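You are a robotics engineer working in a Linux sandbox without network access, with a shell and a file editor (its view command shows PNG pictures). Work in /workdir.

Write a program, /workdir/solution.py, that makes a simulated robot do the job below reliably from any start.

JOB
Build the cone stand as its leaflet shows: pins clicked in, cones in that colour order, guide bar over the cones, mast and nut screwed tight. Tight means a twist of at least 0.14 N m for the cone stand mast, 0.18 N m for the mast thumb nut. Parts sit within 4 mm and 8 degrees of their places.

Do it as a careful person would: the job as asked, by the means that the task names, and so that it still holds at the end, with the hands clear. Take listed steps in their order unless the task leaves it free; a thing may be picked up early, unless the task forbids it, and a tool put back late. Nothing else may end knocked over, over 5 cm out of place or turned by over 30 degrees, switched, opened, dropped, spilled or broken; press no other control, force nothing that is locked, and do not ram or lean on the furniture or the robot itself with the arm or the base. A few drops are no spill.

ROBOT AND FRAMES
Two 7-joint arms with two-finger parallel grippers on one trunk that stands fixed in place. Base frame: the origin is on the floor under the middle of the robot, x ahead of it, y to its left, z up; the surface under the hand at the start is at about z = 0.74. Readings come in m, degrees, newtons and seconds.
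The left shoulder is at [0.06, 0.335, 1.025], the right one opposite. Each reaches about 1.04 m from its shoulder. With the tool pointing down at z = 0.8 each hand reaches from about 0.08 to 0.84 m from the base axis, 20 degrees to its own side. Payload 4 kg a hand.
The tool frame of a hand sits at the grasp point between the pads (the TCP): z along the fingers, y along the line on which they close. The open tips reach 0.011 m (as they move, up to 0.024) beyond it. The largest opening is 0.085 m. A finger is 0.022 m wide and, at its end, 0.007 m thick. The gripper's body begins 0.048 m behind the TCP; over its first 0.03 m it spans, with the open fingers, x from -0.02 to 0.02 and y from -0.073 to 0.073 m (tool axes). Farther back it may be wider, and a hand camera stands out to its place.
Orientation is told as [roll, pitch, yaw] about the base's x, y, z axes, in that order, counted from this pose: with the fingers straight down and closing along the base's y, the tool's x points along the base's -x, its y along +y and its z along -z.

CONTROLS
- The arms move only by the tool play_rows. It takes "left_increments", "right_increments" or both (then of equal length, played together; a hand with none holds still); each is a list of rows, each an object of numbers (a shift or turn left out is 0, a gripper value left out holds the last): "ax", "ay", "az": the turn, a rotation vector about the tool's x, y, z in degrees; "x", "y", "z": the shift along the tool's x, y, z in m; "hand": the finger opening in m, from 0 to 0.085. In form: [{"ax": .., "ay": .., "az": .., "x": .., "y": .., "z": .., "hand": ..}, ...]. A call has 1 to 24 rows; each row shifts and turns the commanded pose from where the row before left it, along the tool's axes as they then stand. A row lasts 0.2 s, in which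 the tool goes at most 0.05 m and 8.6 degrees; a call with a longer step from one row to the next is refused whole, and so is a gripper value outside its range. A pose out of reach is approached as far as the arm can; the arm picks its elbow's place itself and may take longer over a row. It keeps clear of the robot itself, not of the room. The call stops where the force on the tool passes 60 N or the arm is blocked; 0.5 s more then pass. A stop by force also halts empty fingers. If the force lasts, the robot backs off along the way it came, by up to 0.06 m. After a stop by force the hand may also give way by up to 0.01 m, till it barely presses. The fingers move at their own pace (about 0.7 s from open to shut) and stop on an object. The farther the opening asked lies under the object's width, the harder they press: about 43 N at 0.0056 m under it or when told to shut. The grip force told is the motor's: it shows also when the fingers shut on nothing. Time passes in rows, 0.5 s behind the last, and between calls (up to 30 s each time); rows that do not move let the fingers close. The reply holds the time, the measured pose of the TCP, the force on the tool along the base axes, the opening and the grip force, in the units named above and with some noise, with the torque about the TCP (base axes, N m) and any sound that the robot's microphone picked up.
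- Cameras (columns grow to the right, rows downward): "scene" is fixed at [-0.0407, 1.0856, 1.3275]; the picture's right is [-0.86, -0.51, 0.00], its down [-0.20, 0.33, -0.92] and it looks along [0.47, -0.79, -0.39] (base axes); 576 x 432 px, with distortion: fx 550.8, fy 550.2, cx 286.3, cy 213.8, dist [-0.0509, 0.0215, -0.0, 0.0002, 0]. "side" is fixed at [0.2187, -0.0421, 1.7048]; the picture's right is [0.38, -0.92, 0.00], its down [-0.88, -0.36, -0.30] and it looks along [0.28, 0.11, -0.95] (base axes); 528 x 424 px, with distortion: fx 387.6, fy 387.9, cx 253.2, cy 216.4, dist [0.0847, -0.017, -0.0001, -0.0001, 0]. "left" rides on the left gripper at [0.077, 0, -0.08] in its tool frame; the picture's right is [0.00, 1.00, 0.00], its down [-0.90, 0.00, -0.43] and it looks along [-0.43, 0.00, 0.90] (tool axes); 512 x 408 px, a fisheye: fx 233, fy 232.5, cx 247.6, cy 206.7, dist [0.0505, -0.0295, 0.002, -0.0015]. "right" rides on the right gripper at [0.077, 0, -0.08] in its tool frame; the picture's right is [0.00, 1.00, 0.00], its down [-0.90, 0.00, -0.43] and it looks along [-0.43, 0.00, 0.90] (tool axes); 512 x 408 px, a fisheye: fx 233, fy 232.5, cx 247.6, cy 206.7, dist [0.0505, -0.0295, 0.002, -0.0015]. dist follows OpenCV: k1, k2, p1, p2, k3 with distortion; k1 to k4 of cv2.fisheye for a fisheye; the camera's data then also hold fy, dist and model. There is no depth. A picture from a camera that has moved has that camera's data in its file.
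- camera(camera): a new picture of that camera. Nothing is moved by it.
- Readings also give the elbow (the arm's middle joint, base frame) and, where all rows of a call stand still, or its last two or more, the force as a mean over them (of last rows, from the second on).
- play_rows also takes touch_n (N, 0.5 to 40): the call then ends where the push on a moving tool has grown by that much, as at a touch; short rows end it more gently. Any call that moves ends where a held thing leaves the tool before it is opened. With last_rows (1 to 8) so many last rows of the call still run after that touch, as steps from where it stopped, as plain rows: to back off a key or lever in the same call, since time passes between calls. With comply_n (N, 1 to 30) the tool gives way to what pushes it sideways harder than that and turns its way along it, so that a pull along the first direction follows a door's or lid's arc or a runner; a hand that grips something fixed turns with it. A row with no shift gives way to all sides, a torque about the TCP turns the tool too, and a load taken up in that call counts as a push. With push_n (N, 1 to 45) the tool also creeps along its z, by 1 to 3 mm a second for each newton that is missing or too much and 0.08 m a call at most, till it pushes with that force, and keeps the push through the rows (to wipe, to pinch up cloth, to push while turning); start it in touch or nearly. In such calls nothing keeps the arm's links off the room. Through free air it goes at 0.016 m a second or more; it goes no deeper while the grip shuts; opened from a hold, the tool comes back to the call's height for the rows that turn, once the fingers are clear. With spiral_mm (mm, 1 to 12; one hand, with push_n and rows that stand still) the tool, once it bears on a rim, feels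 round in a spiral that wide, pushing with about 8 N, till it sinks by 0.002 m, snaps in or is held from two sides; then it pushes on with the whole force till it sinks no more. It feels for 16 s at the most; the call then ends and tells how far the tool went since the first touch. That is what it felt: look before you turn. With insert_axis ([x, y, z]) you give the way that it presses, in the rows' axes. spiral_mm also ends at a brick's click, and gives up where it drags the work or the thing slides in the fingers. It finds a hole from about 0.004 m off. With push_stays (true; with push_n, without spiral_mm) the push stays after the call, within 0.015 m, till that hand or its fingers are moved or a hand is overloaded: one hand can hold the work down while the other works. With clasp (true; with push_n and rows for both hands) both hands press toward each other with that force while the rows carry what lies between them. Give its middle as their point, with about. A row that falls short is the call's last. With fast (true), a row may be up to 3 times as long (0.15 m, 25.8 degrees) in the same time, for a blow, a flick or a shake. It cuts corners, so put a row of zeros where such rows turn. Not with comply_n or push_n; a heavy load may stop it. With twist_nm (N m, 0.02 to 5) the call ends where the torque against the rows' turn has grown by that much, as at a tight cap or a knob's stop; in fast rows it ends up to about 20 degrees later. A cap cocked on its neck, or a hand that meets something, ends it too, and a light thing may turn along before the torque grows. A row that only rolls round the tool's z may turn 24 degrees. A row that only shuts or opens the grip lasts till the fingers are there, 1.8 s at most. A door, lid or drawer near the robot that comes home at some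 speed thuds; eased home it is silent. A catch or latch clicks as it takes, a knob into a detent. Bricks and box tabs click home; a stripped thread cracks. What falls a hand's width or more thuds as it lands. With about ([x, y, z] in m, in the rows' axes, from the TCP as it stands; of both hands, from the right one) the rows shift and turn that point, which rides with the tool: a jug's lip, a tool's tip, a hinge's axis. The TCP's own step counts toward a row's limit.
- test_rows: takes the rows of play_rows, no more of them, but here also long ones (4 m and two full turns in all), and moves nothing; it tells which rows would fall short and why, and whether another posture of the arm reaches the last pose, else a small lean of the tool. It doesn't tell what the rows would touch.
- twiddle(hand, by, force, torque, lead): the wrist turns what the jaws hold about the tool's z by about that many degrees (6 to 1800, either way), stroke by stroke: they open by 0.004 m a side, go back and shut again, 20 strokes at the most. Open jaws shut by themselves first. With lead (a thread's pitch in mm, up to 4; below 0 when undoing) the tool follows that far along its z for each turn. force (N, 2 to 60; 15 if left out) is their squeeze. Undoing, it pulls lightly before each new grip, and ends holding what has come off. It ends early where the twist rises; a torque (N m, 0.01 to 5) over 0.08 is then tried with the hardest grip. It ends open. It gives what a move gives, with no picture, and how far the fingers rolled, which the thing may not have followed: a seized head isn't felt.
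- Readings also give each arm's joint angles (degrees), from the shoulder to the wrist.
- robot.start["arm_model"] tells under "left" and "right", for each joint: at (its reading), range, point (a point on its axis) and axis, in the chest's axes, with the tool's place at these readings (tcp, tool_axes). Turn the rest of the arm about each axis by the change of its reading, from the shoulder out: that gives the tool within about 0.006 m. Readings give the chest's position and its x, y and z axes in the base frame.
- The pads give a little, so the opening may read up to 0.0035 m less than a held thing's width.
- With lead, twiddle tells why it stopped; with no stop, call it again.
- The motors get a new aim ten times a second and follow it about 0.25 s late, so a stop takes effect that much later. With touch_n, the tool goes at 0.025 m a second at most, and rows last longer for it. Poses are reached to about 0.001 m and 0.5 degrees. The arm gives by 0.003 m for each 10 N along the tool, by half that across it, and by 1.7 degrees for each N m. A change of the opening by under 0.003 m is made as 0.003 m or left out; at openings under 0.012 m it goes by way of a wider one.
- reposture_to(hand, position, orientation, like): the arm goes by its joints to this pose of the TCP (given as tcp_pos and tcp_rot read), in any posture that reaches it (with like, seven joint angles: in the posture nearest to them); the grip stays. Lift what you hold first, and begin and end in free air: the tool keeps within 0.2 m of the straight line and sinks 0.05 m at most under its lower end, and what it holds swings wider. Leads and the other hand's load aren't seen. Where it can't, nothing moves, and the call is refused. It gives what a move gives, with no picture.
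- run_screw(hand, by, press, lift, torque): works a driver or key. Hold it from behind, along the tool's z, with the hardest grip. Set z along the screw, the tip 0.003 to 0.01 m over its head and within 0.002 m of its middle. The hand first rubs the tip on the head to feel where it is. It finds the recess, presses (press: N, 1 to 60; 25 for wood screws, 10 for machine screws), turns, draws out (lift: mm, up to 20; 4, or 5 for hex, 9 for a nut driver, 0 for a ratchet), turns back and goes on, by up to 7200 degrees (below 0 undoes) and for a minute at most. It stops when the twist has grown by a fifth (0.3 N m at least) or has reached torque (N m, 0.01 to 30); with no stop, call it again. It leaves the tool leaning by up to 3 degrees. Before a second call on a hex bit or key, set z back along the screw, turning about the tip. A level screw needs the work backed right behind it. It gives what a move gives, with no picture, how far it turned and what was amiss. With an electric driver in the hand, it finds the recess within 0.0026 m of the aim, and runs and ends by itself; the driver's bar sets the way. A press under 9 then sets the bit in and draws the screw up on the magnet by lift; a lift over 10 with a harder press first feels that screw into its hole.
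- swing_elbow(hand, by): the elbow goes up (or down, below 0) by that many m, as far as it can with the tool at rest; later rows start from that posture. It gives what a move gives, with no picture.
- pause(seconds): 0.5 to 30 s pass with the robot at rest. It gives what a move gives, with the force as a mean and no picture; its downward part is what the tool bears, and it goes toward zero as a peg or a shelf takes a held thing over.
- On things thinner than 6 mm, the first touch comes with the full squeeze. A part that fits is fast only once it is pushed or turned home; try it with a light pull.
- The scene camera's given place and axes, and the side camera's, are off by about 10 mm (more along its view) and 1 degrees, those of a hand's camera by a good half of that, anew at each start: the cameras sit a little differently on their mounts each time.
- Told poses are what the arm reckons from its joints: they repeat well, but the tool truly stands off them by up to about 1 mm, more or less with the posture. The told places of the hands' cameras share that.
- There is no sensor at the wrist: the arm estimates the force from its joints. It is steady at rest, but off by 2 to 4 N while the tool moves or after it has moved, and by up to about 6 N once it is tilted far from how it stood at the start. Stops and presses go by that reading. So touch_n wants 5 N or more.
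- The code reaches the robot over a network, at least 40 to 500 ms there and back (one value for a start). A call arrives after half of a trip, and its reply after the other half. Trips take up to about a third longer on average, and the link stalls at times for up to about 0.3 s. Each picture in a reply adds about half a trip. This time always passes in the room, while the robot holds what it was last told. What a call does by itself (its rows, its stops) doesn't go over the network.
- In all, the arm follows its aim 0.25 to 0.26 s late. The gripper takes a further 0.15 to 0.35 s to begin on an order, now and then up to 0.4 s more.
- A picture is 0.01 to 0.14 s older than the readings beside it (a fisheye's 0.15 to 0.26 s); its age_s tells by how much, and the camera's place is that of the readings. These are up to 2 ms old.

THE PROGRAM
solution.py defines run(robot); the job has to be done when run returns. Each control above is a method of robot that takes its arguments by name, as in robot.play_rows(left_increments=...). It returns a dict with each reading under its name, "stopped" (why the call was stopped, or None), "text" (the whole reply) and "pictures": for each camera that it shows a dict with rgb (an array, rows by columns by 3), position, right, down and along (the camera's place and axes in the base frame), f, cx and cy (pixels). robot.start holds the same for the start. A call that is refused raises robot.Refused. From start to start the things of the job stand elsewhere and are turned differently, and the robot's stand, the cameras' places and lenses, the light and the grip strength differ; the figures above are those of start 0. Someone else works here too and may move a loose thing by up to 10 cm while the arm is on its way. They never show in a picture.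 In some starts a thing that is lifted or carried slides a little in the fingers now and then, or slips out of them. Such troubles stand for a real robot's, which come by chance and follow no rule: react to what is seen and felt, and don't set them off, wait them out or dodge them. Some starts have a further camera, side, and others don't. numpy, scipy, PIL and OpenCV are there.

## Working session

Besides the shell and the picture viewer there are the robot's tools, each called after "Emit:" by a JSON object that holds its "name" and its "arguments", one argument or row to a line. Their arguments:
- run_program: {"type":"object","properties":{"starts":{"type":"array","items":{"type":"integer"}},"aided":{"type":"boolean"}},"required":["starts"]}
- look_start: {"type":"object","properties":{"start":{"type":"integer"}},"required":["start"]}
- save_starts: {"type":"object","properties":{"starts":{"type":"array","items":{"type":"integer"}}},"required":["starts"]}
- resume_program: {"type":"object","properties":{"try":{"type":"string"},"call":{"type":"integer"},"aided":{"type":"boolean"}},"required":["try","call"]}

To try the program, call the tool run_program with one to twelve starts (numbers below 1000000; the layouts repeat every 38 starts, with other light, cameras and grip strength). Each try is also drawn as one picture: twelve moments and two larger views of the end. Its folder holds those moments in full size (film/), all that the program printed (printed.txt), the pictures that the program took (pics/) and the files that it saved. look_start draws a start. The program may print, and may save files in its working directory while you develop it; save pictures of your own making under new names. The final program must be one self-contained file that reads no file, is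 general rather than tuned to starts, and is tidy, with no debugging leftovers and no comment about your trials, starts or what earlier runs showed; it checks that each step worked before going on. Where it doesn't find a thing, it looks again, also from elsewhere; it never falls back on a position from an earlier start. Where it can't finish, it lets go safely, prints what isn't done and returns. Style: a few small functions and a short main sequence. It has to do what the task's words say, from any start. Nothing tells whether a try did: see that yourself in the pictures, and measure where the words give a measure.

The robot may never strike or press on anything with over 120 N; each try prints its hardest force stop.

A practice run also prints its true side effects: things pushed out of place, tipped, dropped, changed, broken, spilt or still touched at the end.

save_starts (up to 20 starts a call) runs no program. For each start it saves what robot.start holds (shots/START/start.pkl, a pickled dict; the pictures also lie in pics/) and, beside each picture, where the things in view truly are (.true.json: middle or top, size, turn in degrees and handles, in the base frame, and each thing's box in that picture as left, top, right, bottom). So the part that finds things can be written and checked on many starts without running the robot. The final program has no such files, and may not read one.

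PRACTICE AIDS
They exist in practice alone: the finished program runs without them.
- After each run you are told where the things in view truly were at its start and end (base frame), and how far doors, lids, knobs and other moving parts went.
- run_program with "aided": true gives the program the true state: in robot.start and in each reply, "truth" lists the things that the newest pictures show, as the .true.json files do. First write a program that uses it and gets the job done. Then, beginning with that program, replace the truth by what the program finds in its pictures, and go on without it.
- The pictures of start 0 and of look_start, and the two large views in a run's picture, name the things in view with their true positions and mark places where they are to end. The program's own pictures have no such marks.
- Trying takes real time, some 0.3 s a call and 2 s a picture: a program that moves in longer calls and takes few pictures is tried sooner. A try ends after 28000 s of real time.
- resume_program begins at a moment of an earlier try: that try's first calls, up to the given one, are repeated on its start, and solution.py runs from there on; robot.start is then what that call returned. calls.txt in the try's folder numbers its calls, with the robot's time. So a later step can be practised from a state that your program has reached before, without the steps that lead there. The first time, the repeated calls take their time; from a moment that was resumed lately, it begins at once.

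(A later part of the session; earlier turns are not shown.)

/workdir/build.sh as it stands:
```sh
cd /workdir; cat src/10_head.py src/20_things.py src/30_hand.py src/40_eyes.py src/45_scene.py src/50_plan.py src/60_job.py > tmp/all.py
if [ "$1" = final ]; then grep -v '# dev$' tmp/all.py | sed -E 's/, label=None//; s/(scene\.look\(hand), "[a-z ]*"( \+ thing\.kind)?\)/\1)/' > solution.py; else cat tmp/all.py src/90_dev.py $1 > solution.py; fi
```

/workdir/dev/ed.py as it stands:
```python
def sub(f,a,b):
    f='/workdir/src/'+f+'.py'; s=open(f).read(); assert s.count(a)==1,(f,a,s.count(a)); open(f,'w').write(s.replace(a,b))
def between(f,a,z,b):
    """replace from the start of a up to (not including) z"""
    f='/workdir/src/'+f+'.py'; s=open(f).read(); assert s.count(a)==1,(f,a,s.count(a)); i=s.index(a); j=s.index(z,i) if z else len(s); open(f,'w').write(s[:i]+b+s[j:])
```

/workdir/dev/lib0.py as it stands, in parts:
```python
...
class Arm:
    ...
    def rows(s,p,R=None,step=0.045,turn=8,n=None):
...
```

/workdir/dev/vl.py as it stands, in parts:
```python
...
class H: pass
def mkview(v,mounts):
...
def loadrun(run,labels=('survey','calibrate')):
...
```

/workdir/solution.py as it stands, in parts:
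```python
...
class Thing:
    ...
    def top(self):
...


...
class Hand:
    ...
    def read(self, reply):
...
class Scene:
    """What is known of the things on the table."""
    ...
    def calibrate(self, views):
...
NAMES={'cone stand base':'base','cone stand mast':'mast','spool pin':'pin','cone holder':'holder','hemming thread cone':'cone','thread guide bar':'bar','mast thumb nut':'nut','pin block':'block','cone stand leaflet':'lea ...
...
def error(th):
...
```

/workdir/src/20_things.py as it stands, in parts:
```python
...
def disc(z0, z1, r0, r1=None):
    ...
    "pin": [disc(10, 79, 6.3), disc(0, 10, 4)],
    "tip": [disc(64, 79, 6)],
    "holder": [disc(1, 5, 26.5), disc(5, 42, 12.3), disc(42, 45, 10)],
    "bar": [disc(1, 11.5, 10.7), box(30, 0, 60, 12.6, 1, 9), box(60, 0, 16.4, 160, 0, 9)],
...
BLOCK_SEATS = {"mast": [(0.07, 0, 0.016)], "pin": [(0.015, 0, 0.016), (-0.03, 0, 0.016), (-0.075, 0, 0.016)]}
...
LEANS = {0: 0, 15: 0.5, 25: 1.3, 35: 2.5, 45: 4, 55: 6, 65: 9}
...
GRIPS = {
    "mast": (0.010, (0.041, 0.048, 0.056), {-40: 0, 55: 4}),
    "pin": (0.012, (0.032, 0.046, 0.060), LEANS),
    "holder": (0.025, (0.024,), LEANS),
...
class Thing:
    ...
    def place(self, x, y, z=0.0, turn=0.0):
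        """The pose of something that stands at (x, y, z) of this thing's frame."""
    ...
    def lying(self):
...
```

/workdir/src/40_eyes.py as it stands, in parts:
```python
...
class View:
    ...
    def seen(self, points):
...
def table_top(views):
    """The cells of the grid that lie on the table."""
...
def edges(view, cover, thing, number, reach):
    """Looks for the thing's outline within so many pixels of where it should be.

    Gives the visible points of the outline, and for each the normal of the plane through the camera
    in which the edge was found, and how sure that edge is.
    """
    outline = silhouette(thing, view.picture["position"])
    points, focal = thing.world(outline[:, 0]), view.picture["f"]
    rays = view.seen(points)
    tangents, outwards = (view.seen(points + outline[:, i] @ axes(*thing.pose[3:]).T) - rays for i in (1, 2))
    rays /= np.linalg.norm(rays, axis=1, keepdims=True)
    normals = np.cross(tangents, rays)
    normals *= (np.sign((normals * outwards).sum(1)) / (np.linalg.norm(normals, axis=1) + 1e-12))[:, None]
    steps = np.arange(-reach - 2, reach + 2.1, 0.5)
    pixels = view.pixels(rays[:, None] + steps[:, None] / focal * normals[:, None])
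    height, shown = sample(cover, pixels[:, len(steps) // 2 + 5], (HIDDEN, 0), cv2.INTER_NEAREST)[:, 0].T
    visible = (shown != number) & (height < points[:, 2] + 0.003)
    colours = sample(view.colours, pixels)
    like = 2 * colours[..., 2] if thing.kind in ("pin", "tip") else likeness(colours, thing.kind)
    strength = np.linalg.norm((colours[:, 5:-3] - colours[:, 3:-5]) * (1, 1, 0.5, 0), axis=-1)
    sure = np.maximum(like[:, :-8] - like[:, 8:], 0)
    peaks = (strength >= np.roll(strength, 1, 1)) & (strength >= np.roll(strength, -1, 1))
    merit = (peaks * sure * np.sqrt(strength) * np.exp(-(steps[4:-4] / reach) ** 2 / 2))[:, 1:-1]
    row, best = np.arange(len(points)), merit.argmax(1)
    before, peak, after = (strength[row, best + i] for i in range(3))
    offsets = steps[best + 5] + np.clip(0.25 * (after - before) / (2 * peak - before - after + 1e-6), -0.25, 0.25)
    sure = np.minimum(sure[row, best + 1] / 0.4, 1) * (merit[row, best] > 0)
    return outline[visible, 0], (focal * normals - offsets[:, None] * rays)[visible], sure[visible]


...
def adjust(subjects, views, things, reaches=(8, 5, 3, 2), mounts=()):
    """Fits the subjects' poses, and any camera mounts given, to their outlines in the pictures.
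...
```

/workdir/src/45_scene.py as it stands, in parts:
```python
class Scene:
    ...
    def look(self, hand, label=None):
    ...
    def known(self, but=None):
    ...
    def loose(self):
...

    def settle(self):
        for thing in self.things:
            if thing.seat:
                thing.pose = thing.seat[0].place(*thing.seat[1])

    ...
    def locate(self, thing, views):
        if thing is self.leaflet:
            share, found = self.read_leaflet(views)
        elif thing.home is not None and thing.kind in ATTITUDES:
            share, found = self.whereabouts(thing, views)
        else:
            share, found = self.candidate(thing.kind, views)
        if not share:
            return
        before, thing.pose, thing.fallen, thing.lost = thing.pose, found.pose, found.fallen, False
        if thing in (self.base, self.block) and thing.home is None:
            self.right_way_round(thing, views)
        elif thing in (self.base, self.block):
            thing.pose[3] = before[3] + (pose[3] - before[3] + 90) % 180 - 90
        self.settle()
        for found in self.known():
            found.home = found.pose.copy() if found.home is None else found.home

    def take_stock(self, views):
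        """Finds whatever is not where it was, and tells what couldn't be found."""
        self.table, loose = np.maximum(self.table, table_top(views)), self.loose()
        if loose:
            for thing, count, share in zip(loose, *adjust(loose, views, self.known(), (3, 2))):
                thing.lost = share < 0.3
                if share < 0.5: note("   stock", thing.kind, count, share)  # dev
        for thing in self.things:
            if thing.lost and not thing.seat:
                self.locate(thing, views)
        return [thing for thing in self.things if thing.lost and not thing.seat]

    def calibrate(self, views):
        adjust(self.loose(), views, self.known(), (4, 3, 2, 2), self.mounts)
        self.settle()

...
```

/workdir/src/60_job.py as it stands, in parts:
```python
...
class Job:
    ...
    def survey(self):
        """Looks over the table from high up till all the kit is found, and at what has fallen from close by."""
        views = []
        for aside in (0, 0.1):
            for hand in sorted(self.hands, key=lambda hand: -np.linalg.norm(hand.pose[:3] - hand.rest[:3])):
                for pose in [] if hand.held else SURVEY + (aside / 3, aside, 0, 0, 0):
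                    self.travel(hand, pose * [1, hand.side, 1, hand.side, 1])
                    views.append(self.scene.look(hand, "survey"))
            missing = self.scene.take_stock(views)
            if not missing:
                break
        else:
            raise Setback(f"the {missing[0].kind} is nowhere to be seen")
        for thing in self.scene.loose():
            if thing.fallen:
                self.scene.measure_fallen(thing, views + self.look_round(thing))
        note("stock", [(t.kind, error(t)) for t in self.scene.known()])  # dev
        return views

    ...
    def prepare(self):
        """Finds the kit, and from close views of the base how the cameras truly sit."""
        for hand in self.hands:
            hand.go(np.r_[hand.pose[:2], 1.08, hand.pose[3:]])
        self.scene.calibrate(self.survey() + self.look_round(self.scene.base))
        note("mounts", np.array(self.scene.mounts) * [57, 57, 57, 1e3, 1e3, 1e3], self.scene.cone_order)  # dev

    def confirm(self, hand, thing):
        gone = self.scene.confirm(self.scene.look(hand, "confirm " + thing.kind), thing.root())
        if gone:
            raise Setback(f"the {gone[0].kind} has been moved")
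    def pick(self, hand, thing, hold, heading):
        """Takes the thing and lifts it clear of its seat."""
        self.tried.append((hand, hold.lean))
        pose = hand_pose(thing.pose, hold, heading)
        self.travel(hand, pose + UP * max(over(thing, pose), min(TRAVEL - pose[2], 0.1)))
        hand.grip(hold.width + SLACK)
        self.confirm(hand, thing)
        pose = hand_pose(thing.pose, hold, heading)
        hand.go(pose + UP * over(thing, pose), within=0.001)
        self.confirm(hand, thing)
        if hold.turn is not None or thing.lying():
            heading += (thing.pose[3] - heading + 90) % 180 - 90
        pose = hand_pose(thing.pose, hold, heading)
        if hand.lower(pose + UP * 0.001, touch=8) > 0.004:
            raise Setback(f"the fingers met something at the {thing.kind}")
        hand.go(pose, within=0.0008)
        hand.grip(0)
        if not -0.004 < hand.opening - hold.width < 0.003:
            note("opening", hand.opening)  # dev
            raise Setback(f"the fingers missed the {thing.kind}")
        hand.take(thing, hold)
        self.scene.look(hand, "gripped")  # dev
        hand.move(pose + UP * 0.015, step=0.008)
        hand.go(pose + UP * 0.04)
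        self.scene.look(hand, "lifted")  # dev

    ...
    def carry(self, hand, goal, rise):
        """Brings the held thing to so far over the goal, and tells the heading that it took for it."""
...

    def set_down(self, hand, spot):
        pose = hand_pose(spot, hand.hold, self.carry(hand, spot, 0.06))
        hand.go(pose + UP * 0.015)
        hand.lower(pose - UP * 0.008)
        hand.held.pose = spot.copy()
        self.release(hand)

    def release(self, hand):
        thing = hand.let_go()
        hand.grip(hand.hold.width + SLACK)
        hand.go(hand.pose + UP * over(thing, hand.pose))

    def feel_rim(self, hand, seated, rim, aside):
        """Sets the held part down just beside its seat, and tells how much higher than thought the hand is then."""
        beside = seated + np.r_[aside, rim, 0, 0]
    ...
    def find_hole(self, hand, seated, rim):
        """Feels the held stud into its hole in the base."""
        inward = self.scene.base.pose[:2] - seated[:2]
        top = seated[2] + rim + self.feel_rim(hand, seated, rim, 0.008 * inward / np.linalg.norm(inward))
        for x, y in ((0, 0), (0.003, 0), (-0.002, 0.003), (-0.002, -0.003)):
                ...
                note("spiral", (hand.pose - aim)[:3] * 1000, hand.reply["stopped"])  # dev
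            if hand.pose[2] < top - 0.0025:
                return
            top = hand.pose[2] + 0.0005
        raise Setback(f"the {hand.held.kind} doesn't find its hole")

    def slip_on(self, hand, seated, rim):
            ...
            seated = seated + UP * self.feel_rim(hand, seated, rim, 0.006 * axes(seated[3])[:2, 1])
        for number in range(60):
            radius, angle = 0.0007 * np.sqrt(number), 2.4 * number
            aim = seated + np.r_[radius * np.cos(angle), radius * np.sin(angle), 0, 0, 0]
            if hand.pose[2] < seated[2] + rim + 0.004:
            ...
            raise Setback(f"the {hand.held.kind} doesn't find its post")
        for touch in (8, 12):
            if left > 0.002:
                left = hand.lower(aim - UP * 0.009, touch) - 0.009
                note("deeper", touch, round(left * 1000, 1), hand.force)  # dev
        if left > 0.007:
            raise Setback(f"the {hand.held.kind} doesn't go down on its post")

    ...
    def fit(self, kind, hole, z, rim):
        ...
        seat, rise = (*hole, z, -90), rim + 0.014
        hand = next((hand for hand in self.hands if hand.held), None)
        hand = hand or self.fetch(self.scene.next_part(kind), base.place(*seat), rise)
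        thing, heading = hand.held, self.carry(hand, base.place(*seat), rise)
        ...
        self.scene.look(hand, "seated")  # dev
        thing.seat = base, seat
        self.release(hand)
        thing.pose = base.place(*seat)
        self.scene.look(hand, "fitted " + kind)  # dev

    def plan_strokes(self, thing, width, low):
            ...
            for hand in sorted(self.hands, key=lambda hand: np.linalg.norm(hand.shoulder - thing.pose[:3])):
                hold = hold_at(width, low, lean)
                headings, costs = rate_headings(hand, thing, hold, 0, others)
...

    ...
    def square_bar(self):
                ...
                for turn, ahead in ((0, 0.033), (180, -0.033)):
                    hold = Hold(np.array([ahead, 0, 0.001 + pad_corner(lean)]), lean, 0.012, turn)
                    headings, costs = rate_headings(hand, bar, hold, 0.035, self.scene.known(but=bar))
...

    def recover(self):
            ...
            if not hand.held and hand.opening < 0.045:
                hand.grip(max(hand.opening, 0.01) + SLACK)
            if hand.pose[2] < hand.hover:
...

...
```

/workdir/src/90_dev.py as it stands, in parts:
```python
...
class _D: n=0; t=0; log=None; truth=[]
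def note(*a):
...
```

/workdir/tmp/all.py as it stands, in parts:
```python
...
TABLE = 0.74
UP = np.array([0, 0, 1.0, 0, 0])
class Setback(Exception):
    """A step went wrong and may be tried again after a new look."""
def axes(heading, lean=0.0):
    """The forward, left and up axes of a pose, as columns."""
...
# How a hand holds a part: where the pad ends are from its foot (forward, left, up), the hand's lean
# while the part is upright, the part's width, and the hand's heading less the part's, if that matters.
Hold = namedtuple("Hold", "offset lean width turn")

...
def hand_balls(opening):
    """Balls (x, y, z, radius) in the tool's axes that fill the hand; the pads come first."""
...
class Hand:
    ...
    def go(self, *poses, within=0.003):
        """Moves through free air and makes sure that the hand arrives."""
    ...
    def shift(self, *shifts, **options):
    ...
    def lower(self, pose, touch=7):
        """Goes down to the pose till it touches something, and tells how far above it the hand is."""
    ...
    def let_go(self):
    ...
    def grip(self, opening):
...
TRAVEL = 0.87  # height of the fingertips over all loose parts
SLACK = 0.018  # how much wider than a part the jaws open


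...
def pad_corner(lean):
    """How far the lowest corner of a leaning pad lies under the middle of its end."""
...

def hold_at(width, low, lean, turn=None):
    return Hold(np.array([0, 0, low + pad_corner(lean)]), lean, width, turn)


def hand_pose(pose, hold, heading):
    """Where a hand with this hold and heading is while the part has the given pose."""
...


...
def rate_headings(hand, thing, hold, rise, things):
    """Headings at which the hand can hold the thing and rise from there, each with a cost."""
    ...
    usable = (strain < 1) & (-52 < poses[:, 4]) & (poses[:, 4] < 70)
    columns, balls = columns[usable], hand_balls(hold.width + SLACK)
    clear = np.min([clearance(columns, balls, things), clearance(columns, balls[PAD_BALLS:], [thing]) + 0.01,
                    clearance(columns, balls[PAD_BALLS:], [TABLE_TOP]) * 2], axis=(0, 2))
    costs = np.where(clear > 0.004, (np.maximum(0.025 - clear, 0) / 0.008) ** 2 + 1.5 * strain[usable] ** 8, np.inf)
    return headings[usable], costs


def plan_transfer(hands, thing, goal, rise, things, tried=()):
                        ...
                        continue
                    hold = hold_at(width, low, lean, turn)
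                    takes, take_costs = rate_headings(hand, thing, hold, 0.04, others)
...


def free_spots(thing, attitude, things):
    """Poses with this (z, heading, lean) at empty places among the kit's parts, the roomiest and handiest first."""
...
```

```bash
cd /workdir; cp -r src old/src_ctx6a; cd dev; cat > /tmp/e1.py <<'EOF'
from ed import *
sub('20_things','''    "tip": [disc(64, 79, 6)],\n''','')
sub('40_eyes','if thing.kind in ("pin", "tip") else','if thing.kind == "pin" else')
sub('20_things','(0.041, 0.048, 0.056), {-40','(0.041, 0.048, 0.056, 0.075, 0.1), {-40')
sub('20_things','(0.032, 0.046, 0.060), LEANS','(0.032, 0.046, 0.060, 0.018), LEANS')
# scene
sub('45_scene','thing.pose[3] = before[3] + (pose[3] - before[3] + 90) % 180 - 90','thing.pose[3] = before[3] + (thing.pose[3] - before[3] + 90) % 180 - 90')
between('45_scene','    def take_stock','    def calibrate','''    def missed(self, things, views):
        """Measures the things anew, and tells which of them are not where they should be seen."""
        counts, shares = adjust(things, views, self.known(), (3, 2)) if things else ([], [])
        note("   stock", [(t.kind, int(c), round(float(s), 2)) for t, c, s in zip(things, counts, shares) if s < 0.5])  # dev
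        self.settle()
        return [thing for thing, count, share in zip(things, counts, shares) if count > 30 and share < 0.27]

    def take_stock(self, views):
        """Finds whatever is not where it was, and tells what couldn't be found."""
        self.table = np.maximum(self.table, table_top(views))
        for thing in self.missed(self.loose(), views):
            thing.lost = True
        for thing in self.things:
            if thing.lost and not thing.seat:
                self.locate(thing, views)
        return [thing for thing in self.things if thing.lost and not thing.seat]

''')
# plan
sub('50_plan','''SLACK = 0.018  # how much wider than a part the jaws open
''','')
sub('30_hand','''# while the part is upright, the part's width, and the hand's heading less the part's, if that matters.
Hold = namedtuple("Hold", "offset lean width turn")''','''# while the part is upright, the part's width, the hand's heading less the part's if that matters,
# and how wide the jaws open round it.
Hold = namedtuple("Hold", "offset lean width turn opening")''')
between('50_plan','def hold_at','def hand_pose','''def hold_at(thing, width, low, lean, turn=None):
    """A hold with the pads' lowest edge so high on the part. They reach no lower than a lying part's underside."""
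    shallow = max(pad_corner(lean) - width / 2 + 0.0015, 0) * thing.lying()
    return Hold(np.array([-np.sign(lean) * shallow, 0, low + pad_corner(lean)]), lean, width, turn,
                width + (0.011 if thing.fallen else 0.018))


''')
sub('50_plan','hand_balls(hold.width + SLACK)','hand_balls(hold.opening)')
sub('50_plan','costs = np.where(clear > 0.004, (','costs = np.where(clear > (0 if thing.fallen else 0.004), (')
sub('50_plan','hold = hold_at(width, low, lean, turn)','hold = hold_at(thing, width, low, lean, turn)')
# job
sub('60_job','hand.grip(hold.width + SLACK)\n        self.confirm','hand.grip(hold.opening)\n        self.confirm')
sub('60_job','hand.grip(hand.hold.width + SLACK)','hand.grip(hand.hold.opening)')
sub('60_job','hand.grip(max(hand.opening, 0.01) + SLACK)','hand.grip(max(hand.opening, 0.01) + 0.015)')
sub('60_job','hold = hold_at(width, low, lean)','hold = hold_at(thing, width, low, lean)')
sub('60_job','lean, 0.012, turn)','lean, 0.012, turn, 0.03)')
between('60_job','    def set_down','    def release','''    def set_down(self, hand, spot):
        """Puts the held thing on the table, and looks where it has come to rest."""
        pose = hand_pose(spot, hand.hold, self.carry(hand, spot, 0.06))
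        hand.go(pose + UP * 0.03)
        self.scene.look(hand, "lowering")  # dev
        left = hand.lower(pose - UP * 0.008)
        note("set down", round(left * 1000 - 8, 1))  # dev
        thing = hand.held
        self.release(hand)
        self.scene.look(hand, "fitted down")  # dev
        thing.pose, thing.fallen = spot.copy(), thing.lying()
        self.survey()

''')
sub('60_job','''            if hand.pose[2] < top - 0.0025:
                return
''','''            if hand.pose[2] < top - 0.0025:
                ahead = axes(seated[3])[:, 0]
                hand.shift(ahead * ((seated - hand.pose)[:3] @ ahead))  # rights a part that pivoted in the fingers
                return
''')
sub('60_job','''        for number in range(60):
            radius, angle = 0.0007 * np.sqrt(number), 2.4 * number
''','''        pecks, spacing = (12, 0.0022) if rim > 0.05 else (40, 0.0007)
        for number in range(pecks):
            radius, angle = spacing * np.sqrt(number), 2.4 * number
''')
sub('60_job','''        for touch in (8, 12):
            if left > 0.002:
                left = hand.lower(aim - UP * 0.009, touch) - 0.009
''','''        for touch in (8, 12):
            if left > 0.002:
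                aim = seated if rim > 0.05 else aim
                left = hand.lower(aim - UP * 0.009, touch) - 0.009
''')
sub('60_job','''        thing.seat = base, seat
        self.release(hand)
        thing.pose = base.place(*seat)
''','''        self.release(hand)
        self.scene.seat(thing, seat)
''')
sub('60_job','''        hand = next((hand for hand in self.hands if hand.held), None)
''','''        for thing in self.scene.loose():
            if thing.kind == kind and kind not in BLOCK_SEATS and np.linalg.norm((thing.pose - base.place(*seat))[:3]) < 0.008:
                return self.scene.seat(thing, seat)
        hand = next((hand for hand in self.hands if hand.held), None)
''')
sub('45_scene','''    def settle(self):''','''    def seat(self, thing, seat):
        thing.seat, thing.fallen = (self.base, seat), False
        self.settle()

    def settle(self):''')
sub('60_job','''        self.survey()

    def attempt''','''        self.survey()
        for hand in self.hands:
            if hand.held and hand.held.kind not in BLOCK_SEATS:
                self.put_aside(hand)

    def attempt''')
sub('60_job','''    def release(self''','''    def put_aside(self, hand):
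        """Stands the held thing on a free spot, so that it can be taken anew."""
        thing, others = hand.held, self.scene.known(but=hand.held)
        for spot in free_spots(thing, (TABLE, thing.pose[3], 0), others):
            if (rate_headings(hand, Thing(thing.kind, spot), hand.hold, 0.06, others)[1] < 6).any():
                return self.set_down(hand, spot)

    def release(self''')
EOF
python /tmp/e1.py; cd ..; grep -n SLACK src/*.py; sh build.sh; python -c "import solution"
```

```text
src/50_plan.py:4:SLACK = 0.018  # how much wider than a part the jaws open
src/50_plan.py:106:    columns, balls = columns[usable], hand_balls(hold.width + SLACK)
src/60_job.py:94:        hand.grip(hold.width + SLACK)
src/60_job.py:155:        hand.grip(hand.hold.width + SLACK)
src/60_job.py:328:                hand.grip(max(hand.opening, 0.01) + SLACK)Traceback (most recent call last):
  File "/tmp/e1.py", line 1, in <module>
    from ed import *
ModuleNotFoundError: No module named 'ed'
```

```bash
cd /workdir/dev; PYTHONPATH=/workdir/dev python /tmp/e1.py; cd ..; grep -n SLACK src/*.py; sh build.sh; python -c "import solution"
```

```text
(no output)
```

```bash
cd /workdir/dev; cat > /tmp/e2.py <<'EOF'
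from ed import *
sub('60_job','''        thing.pose, thing.fallen = spot.copy(), thing.lying()
''','''        thing.pose = spot.copy()
        thing.fallen = thing.lying()
''')
EOF
PYTHONPATH=. python /tmp/e2.py
cat > x_slip.py <<'EOF'


# ---- dev harness: let go of some parts on their way, once each
CHANCE = {"mast": 0.6, "pin": 0.4, "holder": 0.3, "bar": 0.4, "nut": 0.3, "orange": 0.25, "teal": 0.25, "pink": 0.25}
_carry, _run = Job.carry, run
def carry(self, hand, goal, rise):
    t = hand.held
    if getattr(t, "drawn", False) or rise == 0.06: return _carry(self, hand, goal, rise)
    t.drawn = True
    if _D.rnd.random() > CHANCE[t.kind]: return _carry(self, hand, goal, rise)
    plain = hand.play
    def play(rows, **o):
        del hand.play
        k = int(_D.rnd.integers(0, len(rows))); note("DROP", t.kind, k, len(rows))
        for r in rows[k:]: r["hand"] = float(hand.hold.width + 0.02)
        hand.let_go().lost = True
        plain(rows[:k + 3]); hand.grip(0)
        raise Setback(f"the {t.kind} was let go")
    hand.play = play
    return _carry(self, hand, goal, rise)
Job.carry = carry
def run(robot):
    _D.rnd = np.random.default_rng(int(robot.start["left_tcp_pos"][0] * 1e4) + int(robot.start["right_tcp_pos"][1] * -1e4))
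    _run(robot)
EOF
cd ..; sh build.sh dev/x_slip.py; python -c "import solution"
```

```text
(no output)
```

Emit:
{"name": "run_program", "arguments": {
  "starts": [87,88,89,90],
  "aided": true
}}

```text
start 87: the program crashed; ended at 52 s after 34 calls; force stops 0; side effects: none; picture: runs/036_start87/film.png
truly, at the start (base frame, m): cone stand base middle [0.729, 0.221, 0.748], turned -82.0 degrees; cone holder middle [0.442, 0.26, 0.762], turned 58.0 degrees; hemming thread cone middle [0.645, -0.045, 0.789], turned 69.0 degrees; cone holder middle [0.674, -0.186, 0.762], turned -5.0 degrees; hemming thread cone middle [0.898, -0.156, 0.789], turned 175.0 degrees; cone holder middle [0.439, 0.024, 0.762], turned -22.0 degrees; hemming thread cone middle [0.405, 0.104, 0.789], turned 93.0 degrees; thread guide bar middle [0.565, 0.26, 0.746], turned 87.0 degrees; cone stand mast middle [0.749, 0.05, 0.869], turned -87.0 degrees; spool pin middle [0.604, 0.041, 0.796], turned -87.0 degrees; spool pin middle [0.649, 0.044, 0.796], turned -87.0 degrees; spool pin middle [0.694, 0.047, 0.796], turned -87.0 degrees; mast thumb nut middle [0.739, -0.097, 0.747], turned 81.0 degrees; quilt block frame middle [0.645, 0.485, 0.749], turned -90.0 degrees; pin block middle [0.679, 0.046, 0.753], turned -87.0 degrees; square patch middle [0.545, 0.635, 0.753], turned -90.0 degrees
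truly, at the end (base frame, m): cone stand base middle [0.729, 0.221, 0.748], turned -82.0 degrees; cone holder middle [0.442, 0.26, 0.762], turned 58.0 degrees; hemming thread cone middle [0.645, -0.045, 0.789], turned 69.0 degrees; cone holder middle [0.674, -0.186, 0.762], turned -5.0 degrees; hemming thread cone middle [0.898, -0.156, 0.789], turned 175.0 degrees; cone holder middle [0.439, 0.024, 0.762], turned -22.0 degrees; hemming thread cone middle [0.405, 0.104, 0.789], turned 93.0 degrees; thread guide bar middle [0.565, 0.26, 0.746], turned 87.0 degrees; cone stand mast middle [0.749, 0.05, 0.869], turned -87.0 degrees; spool pin middle [0.604, 0.041, 0.796], turned -87.0 degrees; spool pin middle [0.649, 0.044, 0.796], turned -87.0 degrees; spool pin middle [0.694, 0.047, 0.796], turned -87.0 degrees; mast thumb nut middle [0.739, -0.097, 0.747], turned 81.0 degrees; pin block middle [0.679, 0.046, 0.753], turned -87.0 degrees
Traceback (most recent call last):
  File "solution.py", line 1345, in run
    _run(robot)
    ~~~~^^^^^^^
  File "solution.py", line 1268, in run
    job.prepare()
    ~~~~~~~~~~~^^
  File "solution.py", line 977, in prepare
    self.scene.calibrate(self.survey() + self.look_round(self.scene.base))
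                         ~~~~~~~~~~~^^
  File "solution.py", line 947, in survey
    missing = self.scene.take_stock(views)
  File "solution.py", line 691, in take_stock
    self.locate(thing, views)
    ~~~~~~~~~~~^^^^^^^^^^^^^^
  File "solution.py", line 670, in locate
    self.right_way_round(thing, views)
    ~~~~~~~~~~~~~~~~~~~~^^^^^^^^^^^^^^
  File "solution.py", line 645, in right_way_round
    light = [glance(views, thing.world(marks * [way, way, 1]), lambda colours: colours[:, 2]).mean() for way in (1, -1)]
             ~~~~~~^^^^^^^^^^^^^^^^^^^^^^^^^^^^^^^^^^^^^^^^^^^^^^^^^^^^^^^^^^^^^^^^^^^^^^^^^^
  File "solution.py", line 465, in glance
    total, count = total + visible * measure(sample(view.colours, pixels)), count + visible
                                     ~~~~~~~^^^^^^^^^^^^^^^^^^^^^^^^^^^^^^
  File "solution.py", line 645, in <lambda>
    light = [glance(views, thing.world(marks * [way, way, 1]), lambda colours: colours[:, 2]).mean() for way in (1, -1)]
                                                                               ~~~~~~~^^^^^^
IndexError: index 2 is out of bounds for axis 1 with size 1

start 88: the program crashed; ended at 52 s after 35 calls; force stops 0; side effects: none; picture: runs/036_start88/film.png
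truly, at the start (base frame, m): cone stand base middle [0.604, 0.266, 0.748], turned -59.0 degrees; cone holder middle [0.635, -0.169, 0.762], turned -75.0 degrees; hemming thread cone middle [0.401, 0.133, 0.789], turned -134.0 degrees; cone holder middle [0.432, -0.07, 0.762], turned 72.0 degrees; hemming thread cone middle [0.721, -0.106, 0.789], turned -32.0 degrees; cone holder middle [0.69, -0.012, 0.762], turned 166.0 degrees; hemming thread cone middle [0.544, -0.01, 0.789], turned 164.0 degrees; thread guide bar middle [0.401, 0.324, 0.746], turned -60.0 degrees; cone stand mast middle [0.703, 0.079, 0.869], turned -90.0 degrees; spool pin middle [0.558, 0.08, 0.796], turned -90.0 degrees; spool pin middle [0.603, 0.08, 0.796], turned -90.0 degrees; spool pin middle [0.648, 0.079, 0.796], turned -90.0 degrees; mast thumb nut middle [0.425, 0.062, 0.747], turned -57.0 degrees; pin block middle [0.633, 0.08, 0.753], turned -90.0 degrees; quilt block frame middle [0.595, 0.535, 0.749], turned -90.0 degrees; cone stand leaflet middle [0.876, 0.134, 0.873], turned -92.0 degrees
truly, at the end (base frame, m): cone stand base middle [0.604, 0.266, 0.748], turned -59.0 degrees; cone holder middle [0.635, -0.169, 0.762], turned -75.0 degrees; hemming thread cone middle [0.401, 0.133, 0.789], turned -134.0 degrees; cone holder middle [0.432, -0.07, 0.762], turned 72.0 degrees; hemming thread cone middle [0.721, -0.106, 0.789], turned -32.0 degrees; cone holder middle [0.69, -0.012, 0.762], turned 166.0 degrees; hemming thread cone middle [0.544, -0.01, 0.789], turned 164.0 degrees; thread guide bar middle [0.401, 0.324, 0.746], turned -60.0 degrees; cone stand mast middle [0.703, 0.079, 0.869], turned -90.0 degrees; spool pin middle [0.558, 0.08, 0.796], turned -90.0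 degrees; spool pin middle [0.603, 0.08, 0.796], turned -90.0 degrees; spool pin middle [0.648, 0.079, 0.796], turned -90.0 degrees; mast thumb nut middle [0.425, 0.062, 0.747], turned -57.0 degrees; pin block middle [0.633, 0.08, 0.753], turned -90.0 degrees; cone stand leaflet middle [0.876, 0.134, 0.873], turned -92.0 degrees
Traceback (most recent call last):
  File "solution.py", line 1345, in run
    _run(robot)
    ~~~~^^^^^^^
  File "solution.py", line 1268, in run
    job.prepare()
    ~~~~~~~~~~~^^
  File "solution.py", line 977, in prepare
    self.scene.calibrate(self.survey() + self.look_round(self.scene.base))
                         ~~~~~~~~~~~^^
  File "solution.py", line 947, in survey
    missing = self.scene.take_stock(views)
  File "solution.py", line 691, in take_stock
    self.locate(thing, views)
    ~~~~~~~~~~~^^^^^^^^^^^^^^
  File "solution.py", line 670, in locate
    self.right_way_round(thing, views)
    ~~~~~~~~~~~~~~~~~~~~^^^^^^^^^^^^^^
  File "solution.py", line 645, in right_way_round
    light = [glance(views, thing.world(marks * [way, way, 1]), lambda colours: colours[:, 2]).mean() for way in (1, -1)]
             ~~~~~~^^^^^^^^^^^^^^^^^^^^^^^^^^^^^^^^^^^^^^^^^^^^^^^^^^^^^^^^^^^^^^^^^^^^^^^^^^
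  File "solution.py", line 465, in glance
    total, count = total + visible * measure(sample(view.colours, pixels)), count + visible
                                     ~~~~~~~^^^^^^^^^^^^^^^^^^^^^^^^^^^^^^
  File "solution.py", line 645, in <lambda>
    light = [glance(views, thing.world(marks * [way, way, 1]), lambda colours: colours[:, 2]).mean() for way in (1, -1)]
                                                                               ~~~~~~~^^^^^^
IndexError: index 2 is out of bounds for axis 1 with size 1

start 89: the program crashed; ended at 45 s after 34 calls; force stops 0; side effects: none; picture: runs/036_start89/film.png
truly, at the start (base frame, m): cone stand base middle [0.664, 0.244, 0.748], turned -71.0 degrees; cone holder middle [0.419, 0.162, 0.762], turned 26.0 degrees; hemming thread cone middle [0.312, 0.047, 0.789], turned 99.0 degrees; cone holder middle [0.447, 0.046, 0.762], turned 90.0 degrees; hemming thread cone middle [0.619, -0.133, 0.789], turned 61.0 degrees; cone holder middle [0.665, 0.0, 0.762], turned -115.0 degrees; hemming thread cone middle [0.531, -0.045, 0.789], turned -83.0 degrees; thread guide bar middle [0.433, 0.321, 0.746], turned -104.0 degrees; cone stand mast middle [0.697, 0.082, 0.869], turned -87.0 degrees; spool pin middle [0.552, 0.076, 0.796], turned -87.0 degrees; spool pin middle [0.597, 0.078, 0.796], turned -87.0 degrees; spool pin middle [0.642, 0.08, 0.796], turned -87.0 degrees; mast thumb nut middle [0.527, -0.169, 0.747], turned -127.0 degrees; pin block middle [0.627, 0.079, 0.753], turned -87.0 degrees; quilt block frame middle [0.595, 0.485, 0.749], turned -90.0 degrees
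truly, at the end (base frame, m): cone stand base middle [0.664, 0.244, 0.748], turned -71.0 degrees; cone holder middle [0.419, 0.162, 0.762], turned 26.0 degrees; hemming thread cone middle [0.312, 0.047, 0.789], turned 99.0 degrees; cone holder middle [0.447, 0.046, 0.762], turned 90.0 degrees; hemming thread cone middle [0.619, -0.133, 0.789], turned 61.0 degrees; cone holder middle [0.665, 0.0, 0.762], turned -115.0 degrees; hemming thread cone middle [0.531, -0.045, 0.789], turned -83.0 degrees; thread guide bar middle [0.433, 0.321, 0.746], turned -104.0 degrees; cone stand mast middle [0.697, 0.082, 0.869], turned -87.0 degrees; spool pin middle [0.552, 0.076, 0.796], turned -87.0 degrees; spool pin middle [0.597, 0.078, 0.796], turned -87.0 degrees; spool pin middle [0.642, 0.08, 0.796], turned -87.0 degrees; mast thumb nut middle [0.527, -0.169, 0.747], turned -127.0 degrees; pin block middle [0.627, 0.079, 0.753], turned -87.0 degrees; cone stand leaflet middle [0.876, 0.082, 0.873], turned -89.0 degrees
Traceback (most recent call last):
  File "solution.py", line 1345, in run
    _run(robot)
    ~~~~^^^^^^^
  File "solution.py", line 1268, in run
    job.prepare()
    ~~~~~~~~~~~^^
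  File "solution.py", line 977, in prepare
    self.scene.calibrate(self.survey() + self.look_round(self.scene.base))
                         ~~~~~~~~~~~^^
  File "solution.py", line 947, in survey
    missing = self.scene.take_stock(views)
  File "solution.py", line 691, in take_stock
    self.locate(thing, views)
    ~~~~~~~~~~~^^^^^^^^^^^^^^
  File "solution.py", line 670, in locate
    self.right_way_round(thing, views)
    ~~~~~~~~~~~~~~~~~~~~^^^^^^^^^^^^^^
  File "solution.py", line 645, in right_way_round
    light = [glance(views, thing.world(marks * [way, way, 1]), lambda colours: colours[:, 2]).mean() for way in (1, -1)]
             ~~~~~~^^^^^^^^^^^^^^^^^^^^^^^^^^^^^^^^^^^^^^^^^^^^^^^^^^^^^^^^^^^^^^^^^^^^^^^^^^
  File "solution.py", line 465, in glance
    total, count = total + visible * measure(sample(view.colours, pixels)), count + visible
                                     ~~~~~~~^^^^^^^^^^^^^^^^^^^^^^^^^^^^^^
  File "solution.py", line 645, in <lambda>
    light = [glance(views, thing.world(marks * [way, way, 1]), lambda colours: colours[:, 2]).mean() for way in (1, -1)]
                                                                               ~~~~~~~^^^^^^
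IndexError: index 2 is out of bounds for axis 1 with size 1

start 90: the program crashed; ended at 63 s after 36 calls; force stops 0; side effects: none; picture: runs/036_start90/film.png
truly, at the start (base frame, m): cone stand base middle [0.727, 0.24, 0.748], turned -97.0 degrees; cone holder middle [0.478, -0.098, 0.762], turned -35.0 degrees; hemming thread cone middle [0.599, 0.314, 0.789], turned -151.0 degrees; cone holder middle [0.538, -0.191, 0.762], turned 67.0 degrees; hemming thread cone middle [0.629, -0.069, 0.789], turned 105.0 degrees; cone holder middle [0.721, -0.113, 0.762], turned 145.0 degrees; hemming thread cone middle [0.462, 0.074, 0.789], turned -51.0 degrees; thread guide bar middle [0.464, 0.297, 0.746], turned -66.0 degrees; cone stand mast middle [0.723, 0.022, 0.869], turned -91.0 degrees; spool pin middle [0.578, 0.025, 0.796], turned -91.0 degrees; spool pin middle [0.623, 0.024, 0.796], turned -91.0 degrees; spool pin middle [0.668, 0.023, 0.796], turned -91.0 degrees; mast thumb nut middle [0.722, 0.083, 0.747], turned 125.0 degrees; pin block middle [0.653, 0.024, 0.753], turned -91.0 degrees; quilt block frame middle [0.645, 0.485, 0.749], turned -90.0 degrees
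truly, at the end (base frame, m): cone stand base middle [0.727, 0.24, 0.748], turned -97.0 degrees; cone holder middle [0.478, -0.098, 0.762], turned -35.0 degrees; hemming thread cone middle [0.599, 0.314, 0.789], turned -151.0 degrees; cone holder middle [0.538, -0.191, 0.762], turned 67.0 degrees; hemming thread cone middle [0.629, -0.069, 0.789], turned 105.0 degrees; cone holder middle [0.721, -0.113, 0.762], turned 145.0 degrees; hemming thread cone middle [0.462, 0.074, 0.789], turned -51.0 degrees; thread guide bar middle [0.464, 0.297, 0.746], turned -66.0 degrees; cone stand mast middle [0.723, 0.022, 0.869], turned -91.0 degrees; spool pin middle [0.578, 0.025, 0.796], turned -91.0 degrees; spool pin middle [0.623, 0.024, 0.796], turned -91.0 degrees; spool pin middle [0.668, 0.023, 0.796], turned -91.0 degrees; mast thumb nut middle [0.722, 0.083, 0.747], turned 125.0 degrees; pin block middle [0.653, 0.024, 0.753], turned -91.0 degrees; cone stand leaflet middle [0.923, 0.085, 0.873], turned -89.0 degrees
Traceback (most recent call last):
  File "solution.py", line 1345, in run
    _run(robot)
    ~~~~^^^^^^^
  File "solution.py", line 1268, in run
    job.prepare()
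    ~~~~~~~~~~~^^
  File "solution.py", line 977, in prepare
    self.scene.calibrate(self.survey() + self.look_round(self.scene.base))
                         ~~~~~~~~~~~^^
  File "solution.py", line 947, in survey
    missing = self.scene.take_stock(views)
  File "solution.py", line 691, in take_stock
    self.locate(thing, views)
    ~~~~~~~~~~~^^^^^^^^^^^^^^
  File "solution.py", line 670, in locate
    self.right_way_round(thing, views)
    ~~~~~~~~~~~~~~~~~~~~^^^^^^^^^^^^^^
  File "solution.py", line 645, in right_way_round
    light = [glance(views, thing.world(marks * [way, way, 1]), lambda colours: colours[:, 2]).mean() for way in (1, -1)]
             ~~~~~~^^^^^^^^^^^^^^^^^^^^^^^^^^^^^^^^^^^^^^^^^^^^^^^^^^^^^^^^^^^^^^^^^^^^^^^^^^
  File "solution.py", line 465, in glance
    total, count = total + visible * measure(sample(view.colours, pixels)), count + visible
                                     ~~~~~~~^^^^^^^^^^^^^^^^^^^^^^^^^^^^^^
  File "solution.py", line 645, in <lambda>
    light = [glance(views, thing.world(marks * [way, way, 1]), lambda colours: colours[:, 2]).mean() for way in (1, -1)]
                                                                               ~~~~~~~^^^^^^
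IndexError: index 2 is out of bounds for axis 1 with size 1
```

```bash
cd /workdir/dev; cat > /tmp/e3.py <<'EOF'
from ed import *
sub('45_scene','lambda colours: colours[:, 2]','lambda colours: colours[..., 2]')
EOF
PYTHONPATH=. python /tmp/e3.py
cat > lint.py <<'EOF'
import sys,symtable,builtins,ast
src=open('/workdir/solution.py').read(); top=symtable.symtable(src,'s','exec'); G={s.get_name() for s in top.get_symbols() if s.is_assigned() or s.is_imported() or s.is_namespace()}
used=set()
def walk(t):
    for s in t.get_symbols():
        if s.is_referenced() and (s.is_global() or t is top):
            used.add(s.get_name())
            if s.get_name() not in G and not hasattr(builtins,s.get_name()): print('undefined',s.get_name(),'in',t.get_name())
        if t.get_type()=='function' and s.is_local() and not s.is_referenced() and not s.is_parameter() and not s.get_name().startswith(('_','.')) and not any(s.get_name() in [x.get_name() for x in c.get_symbols()] for c in t.get_children()): print('unused local',s.get_name(),'in',t.get_name())
    for c in t.get_children(): walk(c)
walk(top); print('unused globals',G-used)
tree=ast.parse(src); attrs={n.attr for n in ast.walk(tree) if isinstance(n,ast.Attribute)}
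print('unused methods',[f.name for c in tree.body if isinstance(c,ast.ClassDef) for f in c.body if isinstance(f,ast.FunctionDef) and f.name not in attrs and f.name!='__init__'])
EOF
cat > m6.py <<'EOF'
from vl import *
import vl
for run in sys.argv[1:]:
    vs=loadrun(run); hs=[H(),H()]
    for h in hs: h.mount=np.zeros(6)
    S=Scene(None,hs); V=[mkview(v,S.mounts) for v in vs]; vl._D.truth=[t for v in vs for t in v['truth'] if t['name'] in NAMES]
    log=[]; vl.note=lambda *a:log.append(a); t0=time.time()
    m=S.take_stock([w for w in V if w.v['label']=='survey'][:10]); S.calibrate(V)
    print(run,[t.kind for t in m],S.cone_order,round(time.time()-t0),'s worst',max((np.abs(vl.error(t)).max(),t.kind) for t in S.loose() if vl.error(t)),'minshare',round(min(a[4] for a in log if 'cand' in a[0]),2))
EOF
cd ..; sh build.sh dev/x_slip.py; python dev/lint.py; cd dev; python m6.py 036_start87 036_start88 036_start89 036_start90
```

```text
unused local z in distance
undefined self in top
unused local links in hand_balls
unused local cells in search
unused local height in search
unused local cover in adjust
unused local values in adjust
unused local i in genexpr
unused local get in genexpr
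unused local spots in read_leaflet
unused local marks in right_way_round
unused local random in waypoints
unused local corners in free_spots
unused local z in plan_relay
unused local lean in plan_relay
unused local middle in look_round
unused local turn in look_round
unused globals set()
unused methods []
036_start87 [] ('orange', 'teal', 'pink') 14 s worst (np.float64(3.6), 'teal') minshare 0.62
036_start88 [] ('orange', 'teal', 'pink') 14 s worst (np.float64(1.3), 'orange') minshare 0.75
036_start89 [] ('orange', 'teal', 'pink') 14 s worst (np.float64(1.5), 'bar') minshare 0.65
036_start90 [] ('orange', 'teal', 'pink') 14 s worst (np.float64(1.9), 'orange') minshare 0.63
```

```bash
cd /workdir; sed -i "/unused local/d; s/if s.is_referenced() and (s.is_global() or t is top)/if s.is_referenced() and s.get_name()!='self' and (s.is_global() or t is top)/" dev/lint.py; python dev/lint.py
```

```text
unused globals set()
unused methods []
```

Emit:
{"name": "run_program", "arguments": {
  "starts": [87,88,89],
  "aided": true
}}

```text
start 87: the program ran to its end; ended at 832 s after 361 calls; force stops 0; side effects: none; picture: runs/037_start87/film.png
truly, at the start (base frame, m): cone stand base middle [0.729, 0.221, 0.748], turned -82.0 degrees; cone holder middle [0.442, 0.26, 0.762], turned 58.0 degrees; hemming thread cone middle [0.645, -0.045, 0.789], turned 69.0 degrees; cone holder middle [0.674, -0.186, 0.762], turned -5.0 degrees; hemming thread cone middle [0.898, -0.156, 0.789], turned 175.0 degrees; cone holder middle [0.439, 0.024, 0.762], turned -22.0 degrees; hemming thread cone middle [0.405, 0.104, 0.789], turned 93.0 degrees; thread guide bar middle [0.565, 0.26, 0.746], turned 87.0 degrees; cone stand mast middle [0.749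, 0.05, 0.869], turned -87.0 degrees; spool pin middle [0.604, 0.041, 0.796], turned -87.0 degrees; spool pin middle [0.649, 0.044, 0.796], turned -87.0 degrees; spool pin middle [0.694, 0.047, 0.796], turned -87.0 degrees; mast thumb nut middle [0.739, -0.097, 0.747], turned 81.0 degrees; quilt block frame middle [0.645, 0.485, 0.749], turned -90.0 degrees; pin block middle [0.679, 0.046, 0.753], turned -87.0 degrees; square patch middle [0.545, 0.635, 0.753], turned -90.0 degrees
truly, at the end (base frame, m): cone stand base middle [0.729, 0.221, 0.748], turned -82.0 degrees; cone holder middle [0.442, 0.26, 0.762], turned 58.0 degrees; hemming thread cone middle [0.645, -0.045, 0.789], turned 69.0 degrees; cone holder middle [0.674, -0.186, 0.762], turned -5.0 degrees; hemming thread cone middle [0.898, -0.156, 0.789], turned 175.0 degrees; cone holder middle [0.439, 0.024, 0.762], turned -22.0 degrees; hemming thread cone middle [0.405, 0.104, 0.789], turned 93.0 degrees; thread guide bar middle [0.565, 0.26, 0.746], turned 87.0 degrees; cone stand mast middle [0.806, 0.189, 0.751], turned 4.0 degrees; spool pin middle [0.604, 0.041, 0.796], turned -87.0 degrees; spool pin middle [0.649, 0.044, 0.796], turned -87.0 degrees; spool pin middle [0.694, 0.047, 0.796], turned -87.0 degrees; mast thumb nut middle [0.739, -0.097, 0.747], turned 81.0 degrees; pin block middle [0.679, 0.046, 0.753], turned -87.0 degrees; quilt block frame middle [0.645, 0.485, 0.749], turned -90.0 degrees; cone stand leaflet middle [0.928, 0.108, 0.873], turned -89.0 degrees
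not done: the mast is nowhere to be seen

start 88: the program ran to its end; ended at 1800 s after 1106 calls; force stops 0; side effects: none; picture: runs/037_start88/film.png
truly, at the start (base frame, m): cone stand base middle [0.604, 0.266, 0.748], turned -59.0 degrees; cone holder middle [0.635, -0.169, 0.762], turned -75.0 degrees; hemming thread cone middle [0.401, 0.133, 0.789], turned -134.0 degrees; cone holder middle [0.432, -0.07, 0.762], turned 72.0 degrees; hemming thread cone middle [0.721, -0.106, 0.789], turned -32.0 degrees; cone holder middle [0.69, -0.012, 0.762], turned 166.0 degrees; hemming thread cone middle [0.544, -0.01, 0.789], turned 164.0 degrees; thread guide bar middle [0.401, 0.324, 0.746], turned -60.0 degrees; cone stand mast middle [0.703, 0.079, 0.869], turned -90.0 degrees; spool pin middle [0.558, 0.08, 0.796], turned -90.0 degrees; spool pin middle [0.603, 0.08, 0.796], turned -90.0 degrees; spool pin middle [0.648, 0.079, 0.796], turned -90.0 degrees; mast thumb nut middle [0.425, 0.062, 0.747], turned -57.0 degrees; pin block middle [0.633, 0.08, 0.753], turned -90.0 degrees; quilt block frame middle [0.595, 0.535, 0.749], turned -90.0 degrees; cone stand leaflet middle [0.876, 0.134, 0.873], turned -92.0 degrees
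truly, at the end (base frame, m): cone stand base middle [0.605, 0.265, 0.748], turned -59.0 degrees; cone holder middle [0.622, 0.194, 0.778], turned -77.0 degrees; hemming thread cone middle [0.549, 0.315, 0.81], turned -110.0 degrees; cone holder middle [0.549, 0.314, 0.778], turned 92.0 degrees; hemming thread cone middle [0.585, 0.256, 0.81], turned -35.0 degrees; cone holder middle [0.585, 0.254, 0.778], turned -115.0 degrees; hemming thread cone middle [0.622, 0.193, 0.81], turned 161.0 degrees; thread guide bar middle [0.64, 0.231, 0.786], turned 9.0 degrees; cone stand mast middle [0.637, 0.285, 0.859], turned -158.0 degrees; spool pin middle [0.549, 0.314, 0.786], turned -51.0 degrees; spool pin middle [0.585, 0.254, 0.786], turned -20.0 degrees; spool pin middle [0.622, 0.194, 0.786], turned -87.0 degrees; mast thumb nut middle [0.425, 0.062, 0.747], turned -57.0 degrees; pin block middle [0.632, 0.08, 0.753], turned -90.0 degrees; quilt block frame middle [0.595, 0.535, 0.749], turned -90.0 degrees; square patch middle [0.495, 0.685, 0.753], turned -90.0 degrees
not done: no hand can bring the bar

start 89: the program ran to its end; ended at 848 s after 487 calls; force stops 0; side effects: none; picture: runs/037_start89/film.png
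truly, at the start (base frame, m): cone stand base middle [0.664, 0.244, 0.748], turned -71.0 degrees; cone holder middle [0.419, 0.162, 0.762], turned 26.0 degrees; hemming thread cone middle [0.312, 0.047, 0.789], turned 99.0 degrees; cone holder middle [0.447, 0.046, 0.762], turned 90.0 degrees; hemming thread cone middle [0.619, -0.133, 0.789], turned 61.0 degrees; cone holder middle [0.665, 0.0, 0.762], turned -115.0 degrees; hemming thread cone middle [0.531, -0.045, 0.789], turned -83.0 degrees; thread guide bar middle [0.433, 0.321, 0.746], turned -104.0 degrees; cone stand mast middle [0.697, 0.082, 0.869], turned -87.0 degrees; spool pin middle [0.552, 0.076, 0.796], turned -87.0 degrees; spool pin middle [0.597, 0.078, 0.796], turned -87.0 degrees; spool pin middle [0.642, 0.08, 0.796], turned -87.0 degrees; mast thumb nut middle [0.527, -0.169, 0.747], turned -127.0 degrees; pin block middle [0.627, 0.079, 0.753], turned -87.0 degrees; quilt block frame middle [0.595, 0.485, 0.749], turned -90.0 degrees
truly, at the end (base frame, m): cone stand base middle [0.665, 0.245, 0.748], turned -71.0 degrees; cone holder middle [0.419, 0.162, 0.762], turned 26.0 degrees; hemming thread cone middle [0.312, 0.047, 0.789], turned 99.0 degrees; cone holder middle [0.447, 0.046, 0.762], turned 90.0 degrees; hemming thread cone middle [0.619, -0.133, 0.789], turned 61.0 degrees; cone holder middle [0.665, 0.0, 0.762], turned -115.0 degrees; hemming thread cone middle [0.531, -0.045, 0.789], turned -83.0 degrees; thread guide bar middle [0.433, 0.321, 0.746], turned -104.0 degrees; cone stand mast middle [0.7, 0.257, 0.859], turned -60.0 degrees; spool pin middle [0.619, 0.304, 0.786], turned -61.0 degrees; spool pin middle [0.644, 0.238, 0.786], turned -27.0 degrees;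 spool pin middle [0.686, 0.213, 0.762], turned -175.0 degrees; mast thumb nut middle [0.527, -0.169, 0.747], turned -127.0 degrees; pin block middle [0.627, 0.079, 0.753], turned -87.0 degrees; cone stand leaflet middle [0.876, 0.082, 0.873], turned -89.0 degrees; square patch middle [0.495, 0.635, 0.753], turned -90.0 degrees
not done: no hand can bring the pin
```

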